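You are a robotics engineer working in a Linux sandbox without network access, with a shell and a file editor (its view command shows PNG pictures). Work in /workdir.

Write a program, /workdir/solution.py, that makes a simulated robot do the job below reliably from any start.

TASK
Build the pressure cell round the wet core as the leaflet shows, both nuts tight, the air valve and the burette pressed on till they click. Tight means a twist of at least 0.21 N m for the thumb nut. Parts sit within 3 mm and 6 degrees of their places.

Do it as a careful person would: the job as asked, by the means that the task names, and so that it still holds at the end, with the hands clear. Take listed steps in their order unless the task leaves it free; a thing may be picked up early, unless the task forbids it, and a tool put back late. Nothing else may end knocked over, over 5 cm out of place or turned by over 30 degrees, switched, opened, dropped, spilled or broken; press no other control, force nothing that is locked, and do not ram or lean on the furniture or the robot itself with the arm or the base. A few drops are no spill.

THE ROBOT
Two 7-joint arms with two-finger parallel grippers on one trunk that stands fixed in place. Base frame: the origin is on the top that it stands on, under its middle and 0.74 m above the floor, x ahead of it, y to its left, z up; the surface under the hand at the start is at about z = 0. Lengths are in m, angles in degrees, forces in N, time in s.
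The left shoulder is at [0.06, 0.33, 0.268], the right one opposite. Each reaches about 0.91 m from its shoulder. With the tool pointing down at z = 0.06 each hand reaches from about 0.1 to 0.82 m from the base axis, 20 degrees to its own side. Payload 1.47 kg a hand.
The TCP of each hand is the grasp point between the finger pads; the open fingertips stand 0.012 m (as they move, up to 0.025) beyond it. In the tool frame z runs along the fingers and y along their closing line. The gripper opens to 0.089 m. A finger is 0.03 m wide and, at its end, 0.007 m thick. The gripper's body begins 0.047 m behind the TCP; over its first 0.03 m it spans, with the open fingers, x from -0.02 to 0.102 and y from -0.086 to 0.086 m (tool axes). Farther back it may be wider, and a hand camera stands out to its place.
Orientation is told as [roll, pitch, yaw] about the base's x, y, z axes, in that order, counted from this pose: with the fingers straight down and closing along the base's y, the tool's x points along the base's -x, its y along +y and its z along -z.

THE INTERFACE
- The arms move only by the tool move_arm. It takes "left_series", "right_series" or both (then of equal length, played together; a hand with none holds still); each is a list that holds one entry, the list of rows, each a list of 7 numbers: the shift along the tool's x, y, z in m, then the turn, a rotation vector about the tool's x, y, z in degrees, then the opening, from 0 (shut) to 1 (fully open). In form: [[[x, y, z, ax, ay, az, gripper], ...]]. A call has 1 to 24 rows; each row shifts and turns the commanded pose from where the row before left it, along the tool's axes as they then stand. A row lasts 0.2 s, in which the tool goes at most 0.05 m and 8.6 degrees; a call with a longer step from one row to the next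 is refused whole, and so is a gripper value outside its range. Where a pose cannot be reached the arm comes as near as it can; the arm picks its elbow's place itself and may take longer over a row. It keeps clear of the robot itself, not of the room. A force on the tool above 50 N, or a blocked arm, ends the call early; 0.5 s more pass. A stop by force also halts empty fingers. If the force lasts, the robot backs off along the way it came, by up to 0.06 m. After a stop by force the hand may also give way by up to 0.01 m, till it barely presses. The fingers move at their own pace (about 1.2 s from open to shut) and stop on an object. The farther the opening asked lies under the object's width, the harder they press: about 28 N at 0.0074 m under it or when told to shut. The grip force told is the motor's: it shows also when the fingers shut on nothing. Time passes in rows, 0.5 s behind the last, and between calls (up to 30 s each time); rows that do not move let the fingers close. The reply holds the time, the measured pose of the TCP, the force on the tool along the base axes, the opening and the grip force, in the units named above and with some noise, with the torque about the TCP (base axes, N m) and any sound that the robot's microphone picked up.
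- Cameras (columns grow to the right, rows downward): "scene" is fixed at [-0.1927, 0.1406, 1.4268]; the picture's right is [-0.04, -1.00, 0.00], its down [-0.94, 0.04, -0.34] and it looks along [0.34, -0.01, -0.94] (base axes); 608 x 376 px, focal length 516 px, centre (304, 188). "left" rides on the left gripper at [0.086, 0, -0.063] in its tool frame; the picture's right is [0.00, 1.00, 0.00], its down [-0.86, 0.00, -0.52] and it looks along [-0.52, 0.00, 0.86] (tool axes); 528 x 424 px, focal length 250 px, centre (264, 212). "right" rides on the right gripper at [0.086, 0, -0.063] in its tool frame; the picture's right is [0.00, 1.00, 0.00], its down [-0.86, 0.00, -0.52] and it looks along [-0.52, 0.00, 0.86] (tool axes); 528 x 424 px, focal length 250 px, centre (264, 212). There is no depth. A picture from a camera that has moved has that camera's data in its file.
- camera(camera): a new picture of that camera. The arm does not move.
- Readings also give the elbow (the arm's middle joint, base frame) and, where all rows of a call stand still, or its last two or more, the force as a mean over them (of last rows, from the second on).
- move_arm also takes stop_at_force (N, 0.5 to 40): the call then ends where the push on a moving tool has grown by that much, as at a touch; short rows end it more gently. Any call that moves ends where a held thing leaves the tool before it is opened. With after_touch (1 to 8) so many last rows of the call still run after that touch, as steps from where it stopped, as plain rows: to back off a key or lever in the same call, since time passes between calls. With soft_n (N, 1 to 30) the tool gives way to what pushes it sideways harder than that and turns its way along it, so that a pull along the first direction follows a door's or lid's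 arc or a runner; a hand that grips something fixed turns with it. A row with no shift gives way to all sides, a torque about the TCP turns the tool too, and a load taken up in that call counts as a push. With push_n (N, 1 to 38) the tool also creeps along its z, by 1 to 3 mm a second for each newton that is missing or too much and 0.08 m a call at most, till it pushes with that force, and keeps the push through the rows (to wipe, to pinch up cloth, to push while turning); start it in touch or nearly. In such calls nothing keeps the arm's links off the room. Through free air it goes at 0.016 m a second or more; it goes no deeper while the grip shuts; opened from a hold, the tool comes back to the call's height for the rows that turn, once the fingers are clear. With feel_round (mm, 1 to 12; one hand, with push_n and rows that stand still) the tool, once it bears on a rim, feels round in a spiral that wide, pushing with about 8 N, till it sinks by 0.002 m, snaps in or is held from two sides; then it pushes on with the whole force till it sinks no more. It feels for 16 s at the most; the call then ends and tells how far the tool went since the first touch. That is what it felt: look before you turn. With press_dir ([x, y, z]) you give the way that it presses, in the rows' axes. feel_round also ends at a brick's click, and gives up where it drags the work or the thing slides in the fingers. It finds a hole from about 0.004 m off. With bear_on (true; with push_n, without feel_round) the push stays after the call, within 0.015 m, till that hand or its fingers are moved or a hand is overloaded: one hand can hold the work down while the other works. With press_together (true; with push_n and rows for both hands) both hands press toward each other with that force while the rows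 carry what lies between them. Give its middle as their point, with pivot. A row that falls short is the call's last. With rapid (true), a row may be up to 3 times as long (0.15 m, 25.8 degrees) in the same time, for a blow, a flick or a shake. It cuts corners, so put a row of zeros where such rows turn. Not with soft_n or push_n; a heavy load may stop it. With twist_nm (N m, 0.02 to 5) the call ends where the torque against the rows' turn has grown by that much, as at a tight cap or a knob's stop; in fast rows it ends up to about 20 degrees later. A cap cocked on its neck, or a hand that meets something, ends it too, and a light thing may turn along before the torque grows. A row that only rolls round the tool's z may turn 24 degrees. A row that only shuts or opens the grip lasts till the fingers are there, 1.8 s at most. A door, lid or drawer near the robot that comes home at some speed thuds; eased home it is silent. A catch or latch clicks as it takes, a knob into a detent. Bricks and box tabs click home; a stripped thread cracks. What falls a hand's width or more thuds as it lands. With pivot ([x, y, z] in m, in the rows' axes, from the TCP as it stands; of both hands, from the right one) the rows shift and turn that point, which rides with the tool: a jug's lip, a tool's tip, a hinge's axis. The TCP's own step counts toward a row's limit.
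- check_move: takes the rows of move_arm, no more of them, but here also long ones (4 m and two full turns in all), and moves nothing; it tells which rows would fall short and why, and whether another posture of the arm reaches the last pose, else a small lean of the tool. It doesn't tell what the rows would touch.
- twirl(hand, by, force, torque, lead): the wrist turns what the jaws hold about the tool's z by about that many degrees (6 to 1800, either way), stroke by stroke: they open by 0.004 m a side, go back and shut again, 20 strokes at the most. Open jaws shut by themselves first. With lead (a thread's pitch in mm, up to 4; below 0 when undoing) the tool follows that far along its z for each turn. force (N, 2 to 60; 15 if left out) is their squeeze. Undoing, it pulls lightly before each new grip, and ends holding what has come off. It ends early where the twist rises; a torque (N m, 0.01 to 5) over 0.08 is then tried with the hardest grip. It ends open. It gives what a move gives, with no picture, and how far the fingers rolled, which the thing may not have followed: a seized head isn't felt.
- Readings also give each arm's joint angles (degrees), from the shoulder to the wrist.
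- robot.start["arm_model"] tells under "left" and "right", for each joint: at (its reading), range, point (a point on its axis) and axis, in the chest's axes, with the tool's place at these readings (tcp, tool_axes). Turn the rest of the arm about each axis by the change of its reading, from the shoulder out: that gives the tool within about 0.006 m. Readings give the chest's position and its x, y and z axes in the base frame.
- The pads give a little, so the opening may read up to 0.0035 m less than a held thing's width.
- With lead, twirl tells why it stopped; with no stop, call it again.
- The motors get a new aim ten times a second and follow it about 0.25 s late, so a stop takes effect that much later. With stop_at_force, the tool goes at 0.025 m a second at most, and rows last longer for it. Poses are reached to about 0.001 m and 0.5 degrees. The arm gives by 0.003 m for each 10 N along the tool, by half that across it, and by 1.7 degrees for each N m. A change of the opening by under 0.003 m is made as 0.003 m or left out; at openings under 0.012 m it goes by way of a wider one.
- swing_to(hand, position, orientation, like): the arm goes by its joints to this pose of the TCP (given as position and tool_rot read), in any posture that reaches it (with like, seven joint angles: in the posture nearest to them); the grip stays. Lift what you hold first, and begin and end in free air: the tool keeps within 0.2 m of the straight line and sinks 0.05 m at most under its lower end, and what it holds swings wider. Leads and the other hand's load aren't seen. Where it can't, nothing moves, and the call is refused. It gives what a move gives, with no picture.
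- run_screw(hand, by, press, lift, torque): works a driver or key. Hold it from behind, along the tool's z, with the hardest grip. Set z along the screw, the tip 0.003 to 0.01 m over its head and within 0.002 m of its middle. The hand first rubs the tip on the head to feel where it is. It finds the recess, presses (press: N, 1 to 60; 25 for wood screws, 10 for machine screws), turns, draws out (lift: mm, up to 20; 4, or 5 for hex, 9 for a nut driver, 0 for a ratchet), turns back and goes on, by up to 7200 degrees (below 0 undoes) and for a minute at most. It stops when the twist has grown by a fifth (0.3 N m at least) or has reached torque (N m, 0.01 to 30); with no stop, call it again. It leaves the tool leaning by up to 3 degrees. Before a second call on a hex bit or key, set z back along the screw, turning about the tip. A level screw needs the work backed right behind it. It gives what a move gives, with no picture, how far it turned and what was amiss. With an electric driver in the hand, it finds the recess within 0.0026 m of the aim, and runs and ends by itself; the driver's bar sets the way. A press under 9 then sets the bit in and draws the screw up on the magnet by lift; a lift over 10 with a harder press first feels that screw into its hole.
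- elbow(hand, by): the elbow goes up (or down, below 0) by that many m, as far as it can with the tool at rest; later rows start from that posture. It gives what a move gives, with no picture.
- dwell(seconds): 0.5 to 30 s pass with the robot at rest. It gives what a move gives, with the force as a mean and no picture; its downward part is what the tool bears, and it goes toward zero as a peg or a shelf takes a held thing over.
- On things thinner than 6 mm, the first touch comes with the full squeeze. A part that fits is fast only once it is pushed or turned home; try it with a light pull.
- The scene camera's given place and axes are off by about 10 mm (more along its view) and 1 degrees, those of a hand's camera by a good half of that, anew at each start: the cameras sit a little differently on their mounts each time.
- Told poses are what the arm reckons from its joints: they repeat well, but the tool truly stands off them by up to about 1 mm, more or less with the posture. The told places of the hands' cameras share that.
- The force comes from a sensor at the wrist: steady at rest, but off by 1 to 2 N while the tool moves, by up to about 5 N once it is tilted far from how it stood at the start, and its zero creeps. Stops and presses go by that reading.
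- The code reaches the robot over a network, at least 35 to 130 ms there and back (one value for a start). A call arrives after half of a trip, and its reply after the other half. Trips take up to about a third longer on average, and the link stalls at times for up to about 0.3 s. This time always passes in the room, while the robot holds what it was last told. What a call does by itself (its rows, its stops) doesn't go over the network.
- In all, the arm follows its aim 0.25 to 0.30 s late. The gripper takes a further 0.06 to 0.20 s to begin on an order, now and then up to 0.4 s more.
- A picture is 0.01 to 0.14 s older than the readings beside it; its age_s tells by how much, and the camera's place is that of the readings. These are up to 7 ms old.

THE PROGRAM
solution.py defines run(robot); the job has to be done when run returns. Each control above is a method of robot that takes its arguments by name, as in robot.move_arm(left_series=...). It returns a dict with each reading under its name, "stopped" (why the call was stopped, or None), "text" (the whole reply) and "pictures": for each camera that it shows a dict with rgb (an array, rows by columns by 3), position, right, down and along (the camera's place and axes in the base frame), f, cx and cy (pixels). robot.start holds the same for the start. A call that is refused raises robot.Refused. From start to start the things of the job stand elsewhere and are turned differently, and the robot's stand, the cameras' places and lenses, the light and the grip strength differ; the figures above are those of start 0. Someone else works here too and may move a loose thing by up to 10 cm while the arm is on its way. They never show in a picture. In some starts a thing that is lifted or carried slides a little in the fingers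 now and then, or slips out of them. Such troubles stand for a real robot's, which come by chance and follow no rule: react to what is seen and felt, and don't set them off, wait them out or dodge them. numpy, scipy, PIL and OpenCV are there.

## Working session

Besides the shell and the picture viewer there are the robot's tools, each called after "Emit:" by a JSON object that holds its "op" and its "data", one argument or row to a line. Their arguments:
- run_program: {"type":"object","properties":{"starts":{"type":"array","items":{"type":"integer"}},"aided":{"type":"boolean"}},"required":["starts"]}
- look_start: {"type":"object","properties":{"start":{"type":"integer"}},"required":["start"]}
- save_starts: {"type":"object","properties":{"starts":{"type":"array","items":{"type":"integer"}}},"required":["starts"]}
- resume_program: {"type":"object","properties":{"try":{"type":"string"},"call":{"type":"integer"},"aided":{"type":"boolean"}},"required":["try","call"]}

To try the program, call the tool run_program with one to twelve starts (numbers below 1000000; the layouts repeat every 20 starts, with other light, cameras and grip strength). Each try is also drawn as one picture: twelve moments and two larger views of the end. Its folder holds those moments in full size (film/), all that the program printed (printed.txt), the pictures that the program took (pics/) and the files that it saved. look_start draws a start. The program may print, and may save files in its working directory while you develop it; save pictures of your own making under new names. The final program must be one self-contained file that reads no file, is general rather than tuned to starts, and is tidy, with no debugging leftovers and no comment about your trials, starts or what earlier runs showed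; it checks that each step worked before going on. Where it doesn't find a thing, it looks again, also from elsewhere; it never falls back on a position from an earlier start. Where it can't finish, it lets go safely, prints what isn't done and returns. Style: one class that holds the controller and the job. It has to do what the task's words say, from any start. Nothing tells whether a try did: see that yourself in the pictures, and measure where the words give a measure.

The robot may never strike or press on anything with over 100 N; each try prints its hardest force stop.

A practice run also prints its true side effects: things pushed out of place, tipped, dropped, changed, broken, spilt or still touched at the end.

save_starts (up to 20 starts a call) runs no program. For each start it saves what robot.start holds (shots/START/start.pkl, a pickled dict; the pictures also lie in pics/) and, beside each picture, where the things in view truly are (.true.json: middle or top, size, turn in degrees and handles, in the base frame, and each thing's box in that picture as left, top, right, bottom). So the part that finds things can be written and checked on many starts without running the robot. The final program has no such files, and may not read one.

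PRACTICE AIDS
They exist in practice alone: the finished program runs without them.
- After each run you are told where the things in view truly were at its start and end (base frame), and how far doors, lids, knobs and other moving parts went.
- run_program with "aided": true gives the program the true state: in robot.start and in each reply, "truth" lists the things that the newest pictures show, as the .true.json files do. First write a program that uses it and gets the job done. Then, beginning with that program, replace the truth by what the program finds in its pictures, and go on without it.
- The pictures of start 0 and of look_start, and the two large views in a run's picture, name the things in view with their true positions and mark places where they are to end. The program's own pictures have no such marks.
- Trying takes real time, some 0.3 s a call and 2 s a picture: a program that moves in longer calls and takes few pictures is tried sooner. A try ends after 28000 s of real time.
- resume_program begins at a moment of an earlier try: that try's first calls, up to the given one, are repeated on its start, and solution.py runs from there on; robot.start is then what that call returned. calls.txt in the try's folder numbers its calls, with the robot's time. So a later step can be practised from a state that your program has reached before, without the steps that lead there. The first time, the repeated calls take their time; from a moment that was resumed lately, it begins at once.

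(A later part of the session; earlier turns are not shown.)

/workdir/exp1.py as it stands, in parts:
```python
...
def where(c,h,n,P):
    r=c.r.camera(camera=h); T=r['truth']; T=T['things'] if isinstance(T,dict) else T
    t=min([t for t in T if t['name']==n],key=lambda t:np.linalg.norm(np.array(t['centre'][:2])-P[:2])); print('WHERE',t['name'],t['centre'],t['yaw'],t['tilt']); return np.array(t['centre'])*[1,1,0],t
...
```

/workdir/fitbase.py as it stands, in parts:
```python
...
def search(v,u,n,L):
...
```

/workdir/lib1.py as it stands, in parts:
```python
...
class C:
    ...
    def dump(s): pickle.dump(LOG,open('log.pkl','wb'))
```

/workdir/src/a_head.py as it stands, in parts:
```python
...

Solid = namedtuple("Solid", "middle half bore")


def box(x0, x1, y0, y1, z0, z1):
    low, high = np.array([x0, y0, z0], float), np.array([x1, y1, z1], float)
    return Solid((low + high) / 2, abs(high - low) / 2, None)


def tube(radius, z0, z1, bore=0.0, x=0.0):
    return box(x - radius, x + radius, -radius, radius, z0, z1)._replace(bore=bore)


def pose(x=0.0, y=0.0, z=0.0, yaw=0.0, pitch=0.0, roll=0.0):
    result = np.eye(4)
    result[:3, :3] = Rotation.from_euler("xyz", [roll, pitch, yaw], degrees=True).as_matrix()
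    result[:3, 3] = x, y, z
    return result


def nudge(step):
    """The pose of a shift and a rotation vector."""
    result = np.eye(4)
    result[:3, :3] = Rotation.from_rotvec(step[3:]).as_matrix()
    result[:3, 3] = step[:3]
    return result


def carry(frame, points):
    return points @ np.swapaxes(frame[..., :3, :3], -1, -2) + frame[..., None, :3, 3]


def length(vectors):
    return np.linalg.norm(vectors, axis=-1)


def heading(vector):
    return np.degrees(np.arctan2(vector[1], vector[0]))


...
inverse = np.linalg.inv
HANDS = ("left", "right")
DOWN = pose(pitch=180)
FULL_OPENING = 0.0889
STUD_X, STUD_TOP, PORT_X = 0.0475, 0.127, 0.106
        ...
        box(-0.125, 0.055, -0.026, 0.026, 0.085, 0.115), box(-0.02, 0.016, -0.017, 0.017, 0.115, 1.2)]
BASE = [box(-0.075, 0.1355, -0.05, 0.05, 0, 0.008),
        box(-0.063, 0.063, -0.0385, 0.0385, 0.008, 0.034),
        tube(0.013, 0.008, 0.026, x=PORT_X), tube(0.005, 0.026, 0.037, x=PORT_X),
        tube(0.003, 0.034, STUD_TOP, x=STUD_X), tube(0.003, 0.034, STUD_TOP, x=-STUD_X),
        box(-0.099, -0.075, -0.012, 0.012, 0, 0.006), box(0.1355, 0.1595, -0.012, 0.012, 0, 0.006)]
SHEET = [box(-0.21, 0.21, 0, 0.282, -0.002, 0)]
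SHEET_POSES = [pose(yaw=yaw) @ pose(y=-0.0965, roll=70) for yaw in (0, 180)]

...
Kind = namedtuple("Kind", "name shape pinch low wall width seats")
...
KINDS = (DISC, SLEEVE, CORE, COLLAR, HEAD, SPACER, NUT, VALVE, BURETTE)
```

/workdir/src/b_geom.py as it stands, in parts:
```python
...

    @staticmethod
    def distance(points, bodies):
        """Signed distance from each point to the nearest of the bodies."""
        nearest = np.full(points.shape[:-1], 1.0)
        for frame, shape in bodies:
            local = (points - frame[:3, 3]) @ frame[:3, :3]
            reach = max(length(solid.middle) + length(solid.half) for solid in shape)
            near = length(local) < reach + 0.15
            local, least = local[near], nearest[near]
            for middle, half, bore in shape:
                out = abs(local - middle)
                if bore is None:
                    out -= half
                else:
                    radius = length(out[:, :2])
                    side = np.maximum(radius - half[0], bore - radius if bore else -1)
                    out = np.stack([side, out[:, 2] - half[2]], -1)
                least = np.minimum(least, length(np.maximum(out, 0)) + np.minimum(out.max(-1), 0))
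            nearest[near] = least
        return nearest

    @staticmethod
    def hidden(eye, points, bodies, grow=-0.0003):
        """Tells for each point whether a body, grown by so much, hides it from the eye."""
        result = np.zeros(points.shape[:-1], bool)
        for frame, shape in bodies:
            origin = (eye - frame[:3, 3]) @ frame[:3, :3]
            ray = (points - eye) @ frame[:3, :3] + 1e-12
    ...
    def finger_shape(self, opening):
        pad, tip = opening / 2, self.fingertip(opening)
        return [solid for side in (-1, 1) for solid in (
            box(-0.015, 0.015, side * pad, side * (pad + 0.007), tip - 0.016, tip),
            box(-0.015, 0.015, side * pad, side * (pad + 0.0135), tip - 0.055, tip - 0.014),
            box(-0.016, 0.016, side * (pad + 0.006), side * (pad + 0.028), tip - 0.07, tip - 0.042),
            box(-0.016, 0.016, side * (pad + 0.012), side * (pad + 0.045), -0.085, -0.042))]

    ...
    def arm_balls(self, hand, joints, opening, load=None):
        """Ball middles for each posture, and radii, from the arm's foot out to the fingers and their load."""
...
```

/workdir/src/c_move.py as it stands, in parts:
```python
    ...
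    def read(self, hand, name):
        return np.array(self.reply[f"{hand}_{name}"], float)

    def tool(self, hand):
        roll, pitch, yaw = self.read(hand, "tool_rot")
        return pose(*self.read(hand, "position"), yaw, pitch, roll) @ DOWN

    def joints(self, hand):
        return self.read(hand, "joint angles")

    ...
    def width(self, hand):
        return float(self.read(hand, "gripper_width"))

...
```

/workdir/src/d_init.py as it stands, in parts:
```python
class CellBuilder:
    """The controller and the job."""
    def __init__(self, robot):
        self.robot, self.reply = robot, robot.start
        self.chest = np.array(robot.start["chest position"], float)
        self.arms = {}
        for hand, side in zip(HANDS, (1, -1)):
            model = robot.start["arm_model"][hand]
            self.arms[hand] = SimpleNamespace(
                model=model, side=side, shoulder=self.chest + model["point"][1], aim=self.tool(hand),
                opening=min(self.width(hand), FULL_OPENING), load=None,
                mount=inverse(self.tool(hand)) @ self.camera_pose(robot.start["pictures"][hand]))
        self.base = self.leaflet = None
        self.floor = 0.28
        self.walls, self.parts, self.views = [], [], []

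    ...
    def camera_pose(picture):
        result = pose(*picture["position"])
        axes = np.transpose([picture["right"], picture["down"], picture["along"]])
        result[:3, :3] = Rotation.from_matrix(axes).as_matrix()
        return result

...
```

```bash
cd /workdir/src; python - <<'E'
import re
s=open('a_head.py').read()
s=s.replace('''Solid = namedtuple("Solid", "middle half bore")


def box(x0, x1, y0, y1, z0, z1):
    low, high = np.array([x0, y0, z0], float), np.array([x1, y1, z1], float)
    return Solid((low + high) / 2, abs(high - low) / 2, None)


def tube(radius, z0, z1, bore=0.0, x=0.0):
    return box(x - radius, x + radius, -radius, radius, z0, z1)._replace(bore=bore)
''','''Solid = namedtuple("Solid", "middle half bore paint")
TABLE, THING, PAPER, BLUE, GREY, TAN, CREAM, BRASS, RED, BLACK, SOIL, STEEL, ANY = (1 << bit for bit in range(13))


def box(x0, x1, y0, y1, z0, z1, paint=ANY):
    low, high = np.array([x0, y0, z0], float), np.array([x1, y1, z1], float)
    return Solid((low + high) / 2, abs(high - low) / 2, None, paint)


def tube(radius, z0, z1, paint=ANY, bore=0.0, x=0.0):
    return box(x - radius, x + radius, -radius, radius, z0, z1, paint)._replace(bore=bore)
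''')
i=s.index('BASE = [');j=s.index('SHEET_POSES')
s=s[:i]+'''BASE = [box(-0.075, 0.1355, -0.05, 0.05, 0, 0.008, BLUE),
        box(-0.063, 0.063, -0.0385, 0.0385, 0.008, 0.034, GREY), tube(0.028, 0.0338, 0.034, GREY),
        tube(0.013, 0.008, 0.026, BRASS, x=PORT_X), tube(0.004, 0.026, 0.037, BRASS, x=PORT_X),
        tube(0.003, 0.034, STUD_TOP, x=STUD_X), tube(0.003, 0.034, STUD_TOP, x=-STUD_X),
        box(-0.099, -0.075, -0.012, 0.012, 0, 0.006, BLUE), box(0.1355, 0.1595, -0.012, 0.012, 0, 0.006, BLUE)]
SHEET = [box(-0.21, 0.21, 0, 0.282, -0.002, 0, PAPER)]
'''+s[j:]
i=s.index('DISC = ');j=s.index('KINDS = ')
s=s[:i]+'''DISC = Kind("porous disc", [tube(0.0265, 0, 0.011, TAN)], 0.008, 0.0045, 0, 0.053, [(0, 0.030)])
SLEEVE = Kind("seal sleeve", [tube(0.030, 0, 0.015, BLACK, 0.027)], 0.012, 0.0085, 0.0266, 0.007, [(0, 0.034)])
CORE = Kind("wet core", [tube(0.0265, 0, 0.050, STEEL), tube(0.025, 0.0499, 0.0501, SOIL)],
            0.036, 0.024, 0, 0.053, [(0, 0.041)])
COLLAR = Kind("seal collar", [tube(0.030, 0, 0.013, RED, 0.022)], 0.011, 0.0085, 0.0234, 0.013, [(0, 0.0825)])
HEAD = Kind("cell head", [tube(0.0295, 0, 0.012, CREAM), tube(0.014, 0.012, 0.026, CREAM),
                          tube(0.005, 0.026, 0.036, BRASS), box(-0.04, 0.04, -0.007, 0.007, 0.0004, 0.0116, CREAM),
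                          *(tube(0.0105, 0, 0.012, CREAM, 0.0036, x) for x in (STUD_X, -STUD_X))],
            0.02, 0.0135, 0, 0.028, [(0, 0.096)])
SPACER = Kind("spacer", [tube(0.010, 0, 0.010, STEEL, 0.0035)], 0.007, 0.0015, 0, 0.020,
              [(STUD_X, 0.108), (-STUD_X, 0.108)])
NUT = Kind("thumb nut", [tube(0.0137, 0, 0.016, BRASS, 0.003)], 0.010, 0.003, 0, 0.027,
           [(STUD_X, 0.118), (-STUD_X, 0.118)])
VALVE = Kind("air valve", [tube(0.011, 0, 0.028, BLUE), tube(0.006, 0.028, 0.033, BRASS),
                           tube(0.0033, 0.033, 0.045, BRASS)], 0.024, 0.008, 0, 0.022, [(0, 0.122)])
BURETTE = Kind("burette", [tube(0.013, 0, 0.018, BRASS), tube(0.009, 0.018, 0.12), tube(0.011, 0.12, 0.128, BRASS)],
               0.085, 0.068, 0, 0.017, [(PORT_X, 0.028)])
'''+s[j:]
open('a_head.py','w').write(s)
s=open('b_geom.py').read()
i=s.index('    @staticmethod\n    def hidden');j=s.index('    @staticmethod\n    def balls')
s=s[:i]+'''    @staticmethod
    def trace(eye, rays, bodies, grow=0.0):
        """After how many lengths each ray from the eye meets a body, grown by so much, and the paint there."""
        depths, paints = np.full(len(rays), np.inf), np.zeros(len(rays), np.uint16)
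        units = rays / length(rays)[:, None]
        for frame, shape in bodies:
            origin = (eye - frame[:3, 3]) @ frame[:3, :3]
            passing = origin @ origin - (units @ (frame[:3, 3] - eye)) ** 2
            near = np.flatnonzero(passing < (extent(shape) + abs(grow)) ** 2)
            ray = rays[near] @ frame[:3, :3] + 1e-12
            flat = (ray[:, :2] ** 2).sum(1)
            for middle, half, bore, paint in shape if len(near) else ():
                start = origin - middle
                a, b = (-half - grow - start) / ray, (half + grow - start) / ray
                enter, leave = np.maximum(np.minimum(a, b).max(1), 0), np.maximum(a, b).min(1)
                if bore is not None:
                    closest = -(ray[:, :2] @ start[:2]) / flat
                    miss = start[:2] @ start[:2] - closest ** 2 * flat
                    outer, inner = (np.sqrt(np.maximum(r * r - miss, 0) / flat)
                                    for r in (half[0] + grow, max(bore - grow, 0) if bore else 0))
                    enter, leave = np.maximum(enter, closest - outer), np.minimum(leave, closest + outer)
                    enter = np.where(abs(enter - closest) < inner, closest + inner, enter)
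                first = (enter < leave) & (enter < depths[near]) & (half.min() + grow > 0)
                depths[near[first]], paints[near[first]] = enter[first], paint
        return depths, paints

'''+s[j:]
s=s.replace('''            reach = max(length(solid.middle) + length(solid.half) for solid in shape)
            near = length(local) < reach + 0.15
''','''            near = length(local) < extent(shape) + 0.15
''').replace('for middle, half, bore in shape','for middle, half, bore, _ in shape')
open('b_geom.py','w').write(s)
s=open('a_head.py').read()
s=s.replace('''def heading(''','''def extent(shape):
    return max(length(solid.middle) + length(solid.half) for solid in shape)


def heading(''')
open('a_head.py','w').write(s)
s=open('d_init.py').read()
s=s.replace('''                mount=inverse(self.tool(hand)) @ self.camera_pose(robot.start["pictures"][hand]))
''','''                mount=inverse(self.tool(hand)) @ self.camera_pose(robot.start["pictures"][hand]))
            self.arms[hand].told_turn = self.arms[hand].mount[:3, :3]
''')
open('d_init.py','w').write(s)
E
cat > f_see.py <<'E'

    # ------------------------------------------------------------ pictures

    @staticmethod
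    def tones(rgb):
        """Each pixel's lightness, redness and blueness, as logarithms against the green table round it."""
        logs = np.log(cv2.GaussianBlur(rgb, (0, 0), 0.7) + 6)
        light, hue = logs[..., 1], logs[..., ::2] - logs[..., 1:2]
        greenish = hue[(hue[..., 0] < 0) & (hue[..., 1] < -0.12) & (light > 3.7)]
        usual = np.median(greenish, 0) if len(greenish) else np.array([-0.1, -0.3])
        for spread in (0.08, 0.04):
            near = greenish[length(greenish - usual) < spread]
            usual = np.median(near, 0) if len(near) else usual
        hue -= usual
        level, size = light, light.shape[::-1]
        for _ in range(2):
            weight = ((length(hue) < 0.06) & (abs(light - level) < 0.15)).astype(np.float32)
            small = cv2.resize(np.dstack([weight * light, weight]), None, fx=1 / 8, fy=1 / 8,
                               interpolation=cv2.INTER_AREA)
            sums = cv2.GaussianBlur(small, (0, 0), 2.5) + 0.02 * cv2.GaussianBlur(small, (0, 0), 12)
            sums += 1e-4 * small.mean((0, 1)) + 1e-9
            level = cv2.resize(sums[..., 0] / sums[..., 1], size)
        return np.dstack([light - level, hue])

    def make_view(self, name, picture):
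        rgb = np.asarray(picture["rgb"], np.uint8)
        view = SimpleNamespace(name=name, rgb=rgb, frame=self.camera_pose(picture), f=picture["f"], fingers=[],
                               centre=np.array([picture["cx"], picture["cy"]]) - 0.5)
        if name in HANDS:
            view.frame[:3, :3] = view.frame[:3, :3] @ self.arms[name].told_turn.T
            view.frame[:3, 3] = self.read(name, "position")
            view.fingers = [(view.frame, self.finger_shape(min(self.width(name), FULL_OPENING)))]
        balls = [self.arm_balls(hand, self.joints(hand)[None], FULL_OPENING) for hand in HANDS]
        view.balls = np.vstack([np.c_[middles[0], radii][:ARM_BALLS - 4 if hand == name else None]
                                for hand, (middles, radii) in zip(HANDS, balls)])
        return view

    def camera(self, view):
        return view.frame @ self.arms[view.name].mount if view.name in HANDS else view.frame

    def project(self, view, points):
        """Pixel places and depths of points."""
        camera = self.camera(view)
        local = (points - camera[:3, 3]) @ camera[:3, :3]
        depth = np.maximum(local[..., 2], 1e-3)
        return view.f * local[..., :2] / depth[..., None] + view.centre, depth

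    @staticmethod
    def outline(shape, eye, pitch):
        """Points at this pitch, and their tangents, on the edges and flanks of a shape as an eye sees it."""
        points, tangents = [], []

        def line(a, b):
            count = int(length(b - a) / pitch)
            points.append(a + np.outer((np.arange(count) + 0.5) / max(count, 1), b - a))
            tangents.append(np.tile(b - a, (count, 1)))

        for middle, half, bore, _ in shape:
            if bore is None:
                for axis, signs in product(range(3), product((-1, 1), repeat=2)):
                    line(*(middle + half * np.insert(signs, axis, end) for end in (-1, 1)))
                continue
            for radius, z in product((half[0], bore), {round(-half[2], 3), round(half[2], 3)}):
                angles = np.linspace(0, 2 * np.pi, int(2 * np.pi * radius / pitch), endpoint=False)
                ring = np.c_[np.cos(angles), np.sin(angles), 0 * angles]
                points.append(middle + radius * ring + [0, 0, np.sign(z) * half[2]])
                tangents.append(np.cross([0, 0, 1], ring))
            away = (eye - middle)[:2]
            for side in (-1, 1) if length(away) > half[0] else ():
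                angle = np.radians(heading(away)) + side * np.arccos(half[0] / length(away))
                line(*(middle + half * [np.cos(angle), np.sin(angle), end] for end in (-1, 1)))
        tangents = np.vstack(tangents)
        return np.vstack(points), tangents / length(tangents)[:, None]

    def edges(self, view, frame, shape, others, reach):
        """Looks for a body's edges within so many pixels of where they should show.

        Returns how far off they are, how sure that is, and how each place changes
        with a nudge of the body and with a nudge of the camera.
        """
        camera = self.camera(view)
        eye, relative = camera[:3, 3], inverse(camera) @ frame
        local_eye = inverse(relative)[:3, 3]
        points, tangents = self.outline(shape, local_eye, 3 * max(length(local_eye), 0.08) / view.f)
        rays = carry(frame, points) - eye
        pixels, _ = self.project(view, eye + rays)
        shown = ((pixels > reach + 3) & (pixels < 2 * view.centre - reach - 3)).all(1)
        shown &= self.trace(eye, rays, [(frame, shape)], -0.0003)[0] >= 1
        shown &= self.trace(eye, rays, others, -0.0003)[0] >= 1
        shown &= self.trace(eye, rays, view.fingers, 0.0015)[0] >= 1
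        if not shown.any():
            return np.zeros(0), np.zeros(0), np.zeros((0, 6)), np.zeros((0, 6))
        points, pixels, seen = points[shown], pixels[shown], carry(relative, points[shown])
        across = np.cross(seen, tangents[shown] @ relative[:3, :3].T) + 1e-12
        across /= length(across[:, :2])[:, None]
        normals, pull = across[:, :2], across * view.f / seen[:, 2:]

        steps = np.arange(-reach - 1, reach + 1.01, 0.5)
        profile = 0
        for aside in (-1, 0, 1):
            places = (pixels + aside * normals[:, ::-1] * [1, -1])[:, None] + steps[:, None] * normals[:, None]
            profile += cv2.remap(view.rgb, places.astype(np.float32), None, cv2.INTER_LINEAR).astype(float) / 3
        profile = np.sqrt(profile + 10)
        steps, contrast = steps[2:-2], length(profile[:, 4:] - profile[:, :-4])
        peaks = np.pad((contrast[:, 1:-1] >= contrast[:, :-2]) & (contrast[:, 1:-1] >= contrast[:, 2:]), ((0, 0), (1, 1)))
        best = np.clip((peaks * contrast * np.exp(-2 * (steps / reach) ** 2)).argmax(1), 1, len(steps) - 2)
        before, top, after = (contrast[np.arange(len(best)), best + i] for i in (-1, 0, 1))
        offsets = steps[best] + 0.25 * (after - before) / np.maximum(2 * top - before - after, 1e-6)
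        sure = peaks.any(1) * np.clip((top - 0.35) / 0.8, 0, 1)
        local_pull = pull @ relative[:3, :3]
        return (np.clip(offsets, -reach, reach), sure, np.c_[local_pull, np.cross(points, local_pull)],
                -np.c_[pull, np.cross(seen, pull)])

    def fit(self, frame, shape, views, slack, reaches, others=(), calibrate=False):
        """Fits a body's edges to pictures; returns its pose and the share of its edges that are found.

        The slack tells how far it may shift (m) and turn (rad) about its own axes.
        With calibrate, the mounts of the hands' cameras are fitted along.
        """
        slack = np.r_[slack, ([0.006] * 3 + [0.01] * 3) * 2 if calibrate else np.zeros(12)]
        total, share = np.zeros(18), 0.0
        for reach in reaches:
            offsets, sure, slopes = [], [], []
            for view in views:
                found = self.edges(view, frame, shape, others, reach)
                offsets.append(found[0])
                sure.append(found[1])
                slopes.append(np.hstack([found[2]] + [found[3] * (view.name == hand) for hand in HANDS]) * slack)
            offsets, sure, slopes = np.concatenate(offsets), np.concatenate(sure), np.vstack(slopes)
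            if len(offsets) < 8:
                return frame, 0.0
            step = np.zeros(18)
            for _ in range(6):
                weights = 0.3 * sure / (1 + ((offsets - slopes @ step) / (0.25 * reach)) ** 2)
                step = np.linalg.solve(slopes.T * weights @ slopes + np.eye(18), slopes.T * weights @ offsets - total)
            share = np.mean((sure > 0.2) * (abs(offsets - slopes @ step) < 1))
            total += step
            body, *mounts = (nudge(part) for part in (step * slack).reshape(3, 6))
            frame = frame @ body
            for hand, change in zip(HANDS, mounts):
                self.arms[hand].mount = self.arms[hand].mount @ change
        return frame, share
E
sed -i 's/^FULL_OPENING = 0.0889/FULL_OPENING = 0.0889\nARM_BALLS = 27/' a_head.py
cat > dev.py <<'E'
import pickle,numpy as np,cv2,sys,time,os
np.set_printoptions(precision=4,suppress=True,linewidth=170)
FILES='a_head d_init b_geom c_move e_plan f_see g_find'.split()
exec(''.join(open(f'/workdir/src/{f}.py').read() for f in FILES if os.path.exists(f'/workdir/src/{f}.py')))
def load(run):
    LOG,TR,start=pickle.load(open(f'/workdir/runs/{run}/log.pkl','rb'))
    c=CellBuilder(SimpleNamespace(start=start));V=[]
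    for n in ('scene','left','right'):
        v=c.make_view(n,start['pictures'][n]);v.tag='start';v.truth=start.get('truth');V.append(v)
    for h,tag,r,p,T in LOG:
        c.reply=r;v=c.make_view(h,p);v.tag=tag;v.truth=T;v.reply=r;V.append(v)
    return c,V,TR
def draw(c,v,bodies,sc=2,crop=None,col=(255,0,255)):
    im=cv2.resize(v.rgb,None,fx=sc,fy=sc,interpolation=cv2.INTER_CUBIC);eye=c.camera(v)[:3,3];U=[]
    for F,sh in bodies:
        le=(inverse(F)@c.camera(v))[:3,3];P,_=c.outline(sh,le,3*max(length(le),0.08)/v.f);P=carry(F,P)
        P=P[c.trace(eye,P-eye,list(bodies)+[f for f in v.fingers],-0.0003)[0]>=1];u=(c.project(v,P)[0]+0.5)*sc-0.5;U.append(u)
        for p in u[(abs(u)<5000).all(1)]: cv2.circle(im,(int(round(p[0])),int(round(p[1]))),1 if sc>2 else 0,col,-1)
    if crop:
        m=(U[0].min(0)+U[0].max(0))/2 if len(U[0]) else (264*sc,212*sc);im=cv2.getRectSubPix(im,crop,(float(round(m[0]))+0.5,float(round(m[1]))+0.5))
    return im
def sheet(ims,cols,out='/workdir/v/m.png'):
    ims=list(ims)
    while len(ims)%cols: ims.append(ims[0]*0)
    cv2.imwrite(out,np.vstack([np.hstack(ims[i:i+cols]) for i in range(0,len(ims),cols)])[:,:,::-1])
E
cat > t3.py <<'E'
from dev import *
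import re
out={}
for s in range(40,50):
    c,V,TR=load(f'017_start{s}')
    m=re.search(r'base \[ *(\S+) +(\S+) *\] (\S+)',open(f'../runs/017_start{s}/printed.txt').read())
    B=pose(float(m[1]),float(m[2]),0,float(m[3]))
    if s in (41,49,48): B=pose(0.413,0.18,0,-135) if s!=48 else pose(0.345,0.135,0,-135)
    cal=[v for v in V if v.tag=='cal'];t=time.time()
    B,sh=c.fit(B,BASE,[v for v in V if v.tag=='survey'],[0.02,0.02,0,0,0,0.1],(14,12,10,8,6))
    M0={h:c.arms[h].mount for h in HANDS}
    B,sh=c.fit(B,BASE,cal,[0.02,0.02,0,0,0,0.1],(14,12,10,8,6,4,3,2,2),calibrate=True)
    print(s,B[:2,3],round(heading(B[:2,0]),2),round(sh,2),[((c.arms[h].mount-M0[h])[:3,3]*1000).round(1) for h in HANDS],round(time.time()-t,1))
    out[s]=(B,{h:c.arms[h].mount for h in HANDS})
    if s==40: sheet([draw(c,v,[(B,BASE)],2,(520,520)) for v in cal[:6]],3)
pickle.dump(out,open('cal.pkl','wb'))
E
python t3.py
```

```text
40 [0.4142 0.1807] -135.79 0.89 [array([10.6,  3.1, -9.8]), array([-0.2,  2.4,  1.9])] 0.8
41 [0.4144 0.1801] -135.12 0.88 [array([0.4, 1.2, 1.1]), array([-0.9, -3.6,  5.5])] 0.9
42 [0.4138 0.1806] -135.13 0.87 [array([ 3.9,  0.5, -4.6]), array([-2.6,  2.6,  7.3])] 0.7
43 [0.4136 0.1798] -135.39 0.9 [array([-3.4,  0.5,  0. ]), array([ 5.4, -3.1, -1.3])] 0.7
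44 [0.4139 0.1803] -135.01 0.9 [array([ 7.4, -2. , -6.1]), array([-1.2, -1.1,  1.8])] 0.9
45 [0.3434 0.1096] -135.53 0.84 [array([-1.8,  7. , -9.3]), array([-10.5,   4.4,   4.6])] 0.8
46 [0.4137 0.1808] -134.97 0.88 [array([5.7, 0.4, 2.9]), array([ 2.8,  0.7, -9.2])] 0.8
47 [0.3606 0.1271] -134.83 0.27 [array([ 3.1, -1.2, -3.3]), array([ 12.9,   4.5, -15.9])] 0.8
48 [0.343  0.1101] -134.63 0.86 [array([ 0.7, -3. , -0.6]), array([-9.6,  4. , -3.8])] 0.7
49 [0.4142 0.1803] -135.11 0.87 [array([-10. ,  -0.1,  11.4]), array([ 1.8, -0.1, -7.1])] 0.8
```

View /workdir/v/m.png

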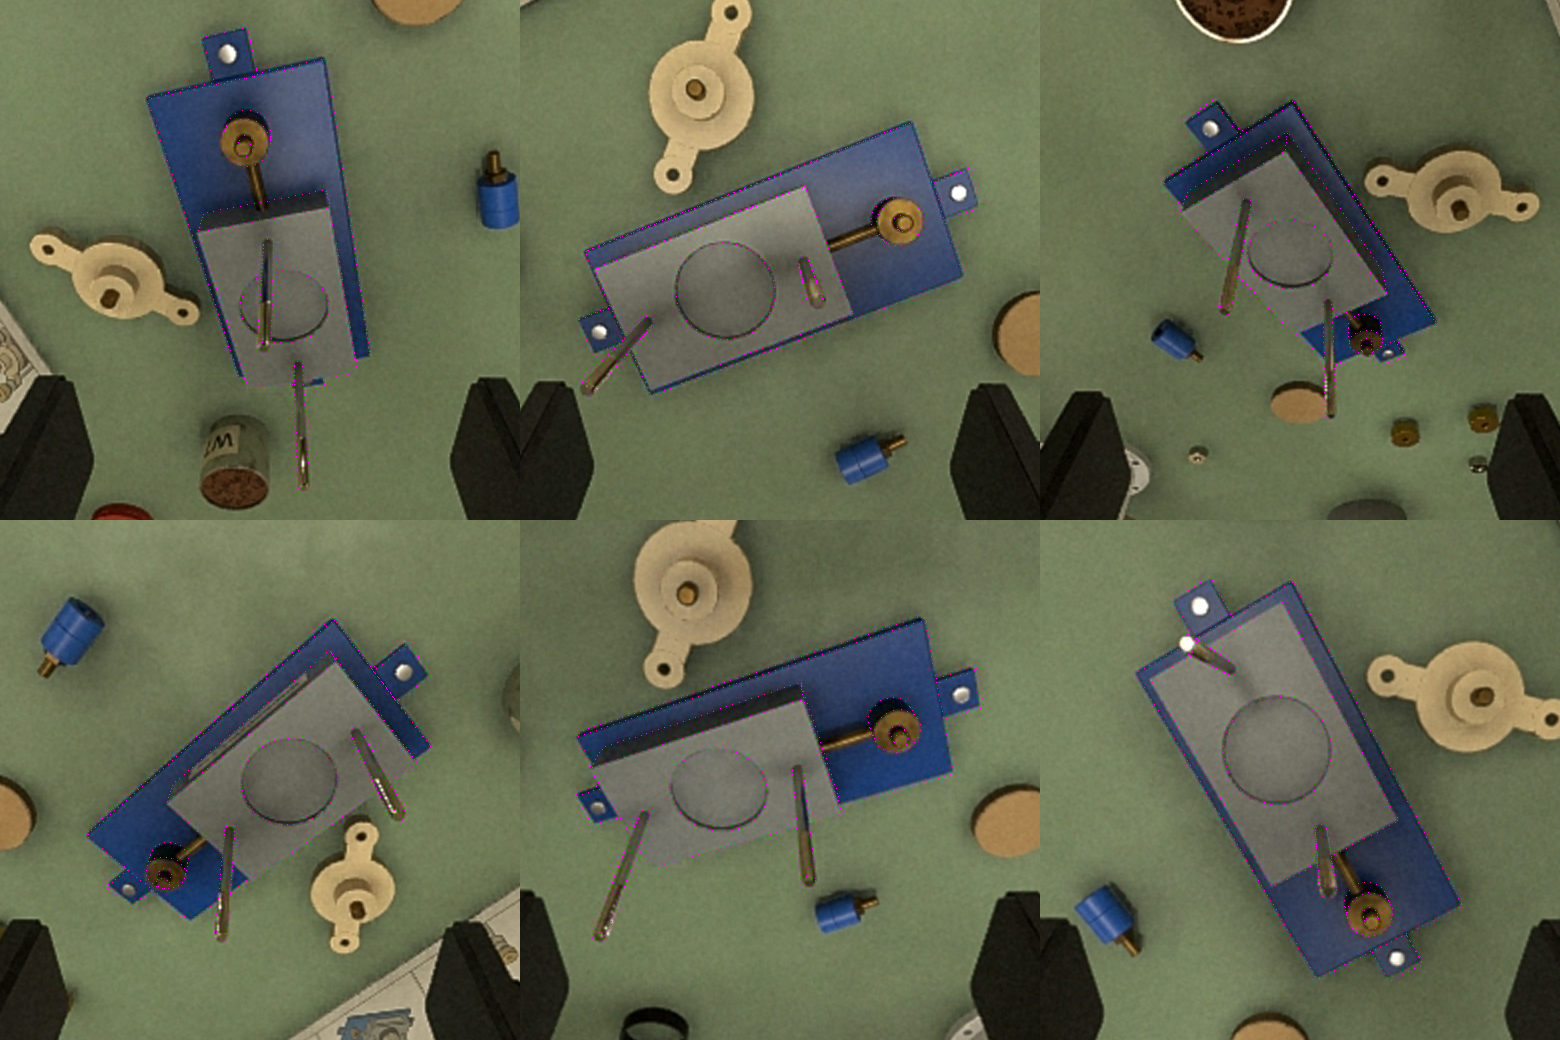

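```bash
cd /workdir/src; sed -i 's/if s in (41,49,48)/if s in (41,49,48,47)/' t3.py; python t3.py | grep ^47; cat >> dev.py <<'E'
def truth_parts(TR):
    out=[]
    for t in TR:
        for k in KINDS:
            if k.name==t['name']:
                x,y,z=t['centre'];h=max(s.middle[2]+s.half[2] for s in k.shape)
                P=pose(x,y,t['foot_top_z'][0],t['yaw']) if t['tilt']<45 else pose(x,y,z,t['yaw'],90)@pose(z=-h/2)
                out.append(SimpleNamespace(kind=k,shape=k.shape,pose=P))
    return out
def truth_leaflet(TR):
    L=[t for t in TR if t['name']=='leaflet'][0];return pose(*L['centre'][:2],0,L['yaw'])
E
cat > t4.py <<'E'
from dev import *
cal=pickle.load(open('cal.pkl','rb'));S={}
names={PAPER:'paper',BLUE:'blue',GREY:'grey',TAN:'tan',CREAM:'cream',BRASS:'brass',RED:'red',BLACK:'black',SOIL:'soil',STEEL:'steel',ANY:'any'}
for s in range(40,50):
    c,V,TR=load(f'017_start{s}');B,M=cal[s]
    for h in HANDS:c.arms[h].mount=M[h]
    parts=truth_parts(TR);Lf=truth_leaflet(TR)
    bodies=[(p.pose,p.shape) for p in parts]+[(B,BASE)]+[(Lf@a,SHEET) for a in SHEET_POSES];nm=[p.kind.name for p in parts]+['base','leaf','leaf']
    for v in V[1:]:
        T=c.tones(v.rgb.astype(np.float32));C=c.camera(v);yy,xx=np.mgrid[:424:2,:528:2];rays=np.stack([(xx-v.centre[0])/v.f,(yy-v.centre[1])/v.f,1+0*xx],-1).reshape(-1,3)@C[:3,:3].T
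        D=[c.trace(C[:3,3],rays,[b]) for b in bodies]+[c.trace(C[:3,3],rays,v.fingers,0.006)];d=np.array([a for a,b in D]);k=d.argmin(0);T=T[::2,::2].reshape(-1,3)
        for i,n in enumerate(nm):
            for p in set(D[i][1])-{0}:
                m=((k==i)&(D[i][1]==p)).reshape(xx.shape).astype(np.uint8);m=cv2.erode(m,np.ones((2,2))).ravel()>0
                if m.sum()>2: S.setdefault((n,names[p]),[]).append(T[m][np.random.randint(0,m.sum(),60)])
for k in sorted(S):
    a=np.vstack(S[k]);print(f'{k[0]:12} {k[1]:6}',*[np.percentile(a[:,i],[3,15,50,85,97]).round(2) for i in range(3)])
pickle.dump(S,open('tones.pkl','wb'))
im=np.full((900,1600,3),255,np.uint8);ims=[]
for k in sorted(S):
    a=np.vstack(S[k]);t=np.full((200,400,3),255,np.uint8)
    for x0 in (0,200): cv2.line(t,(x0+60,0),(x0+60,200),(200,200,200));cv2.line(t,(x0,100),(x0+200,100),(200,200,200))
    for p in a[::3]:
        cv2.circle(t,(int(60+p[1]*100),int(100-p[2]*70)),0,(0,0,0));cv2.circle(t,(int(260+p[1]*100),int(100-p[0]*50)),0,(0,0,255))
    cv2.putText(t,' '.join(k),(2,12),0,0.45,(255,0,0));ims.append(t)
sheet(ims,4)
E
python t4.py
```

```text
47 [0.4145 0.1804] -135.34 0.89 [array([ 4.5,  2.4, -3.9]), array([ 6.4,  7.7, -1.6])] 0.8
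air valve    blue   [-1.36 -0.9  -0.49 -0.28 -0.11] [-0.62 -0.52 -0.36 -0.14 -0.  ] [0.17 0.59 0.78 0.85 0.88]
air valve    brass  [-1.65 -1.29 -0.79 -0.34 -0.07] [-0.01  0.07  0.28  0.36  0.42] [-0.76 -0.56 -0.28  0.01  0.47]
base         any    [-0.75 -0.53 -0.33 -0.07  0.13] [-0.02  0.06  0.11  0.2   0.25] [-0.16 -0.08  0.09  0.2   0.43]
base         blue   [-1.42 -0.91 -0.66 -0.36 -0.1 ] [-0.71 -0.55 -0.27 -0.02  0.1 ] [0.05 0.5  0.75 0.88 0.92]
base         brass  [-2.17 -1.7  -0.8  -0.24  0.02] [-0.36  0.05  0.35  0.4   0.49] [-0.7  -0.49 -0.32  0.26  0.77]
base         grey   [-1.13 -0.74 -0.05  0.08  0.18] [-0.11  0.04  0.09  0.1   0.12] [0.13 0.19 0.21 0.24 0.59]
burette      any    [-0.61 -0.35 -0.15 -0.02  0.06] [-0.01  0.    0.03  0.22  0.35] [-0.41 -0.12  0.03  0.07  0.1 ]
burette      brass  [-1.56 -1.3  -0.54  0.24  0.32] [-0.    0.05  0.25  0.35  0.38] [-1.5  -0.98 -0.59 -0.07  0.03]
cell head    brass  [-1.16 -0.96 -0.54  0.07  0.31] [0.2  0.24 0.35 0.43 0.48] [-0.87 -0.7  -0.38 -0.05  0.01]
cell head    cream  [-0.69 -0.35  0.28  0.39  0.45] [0.1  0.19 0.22 0.24 0.29] [-0.22 -0.13 -0.03  0.01  0.05]
leaf         paper  [-0.77 -0.25  0.31  0.47  0.6 ] [-0.02  0.1   0.15  0.16  0.23] [-0.09  0.05  0.14  0.16  0.4 ]
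porous disc  tan    [-0.94 -0.26  0.02  0.07  0.11] [0.12 0.29 0.32 0.34 0.35] [-0.32 -0.18 -0.16 -0.13 -0.05]
seal collar  red    [-1.96 -1.53 -0.83 -0.62 -0.31] [0.04 0.44 1.02 1.17 1.31] [-0.33 -0.2  -0.07  0.01  0.04]
seal sleeve  black  [-2.34 -2.1  -1.49 -0.53 -0.17] [-0.06 -0.01  0.03  0.1   0.16] [-0.26 -0.15 -0.03  0.05  0.11]
spacer       steel  [-1.07 -0.66 -0.4  -0.02  0.62] [-0.01  0.02  0.15  0.22  0.26] [-0.24 -0.14 -0.05  0.06  0.26]
thumb nut    brass  [-0.95 -0.68 -0.29  0.33  0.64] [0.01 0.12 0.34 0.42 0.46] [-1.31 -1.05 -0.78 -0.24 -0.  ]
wet core     soil   [-1.36 -1.04 -0.82 -0.34  0.04] [-0.    0.24  0.52  0.57  0.62] [-0.46 -0.35 -0.26 -0.04  0.03]
wet core     steel  [-0.77 -0.5  -0.3  -0.01  0.17] [-0.01  0.03  0.08  0.16  0.19] [-0.19 -0.12 -0.07  0.    0.08]
```

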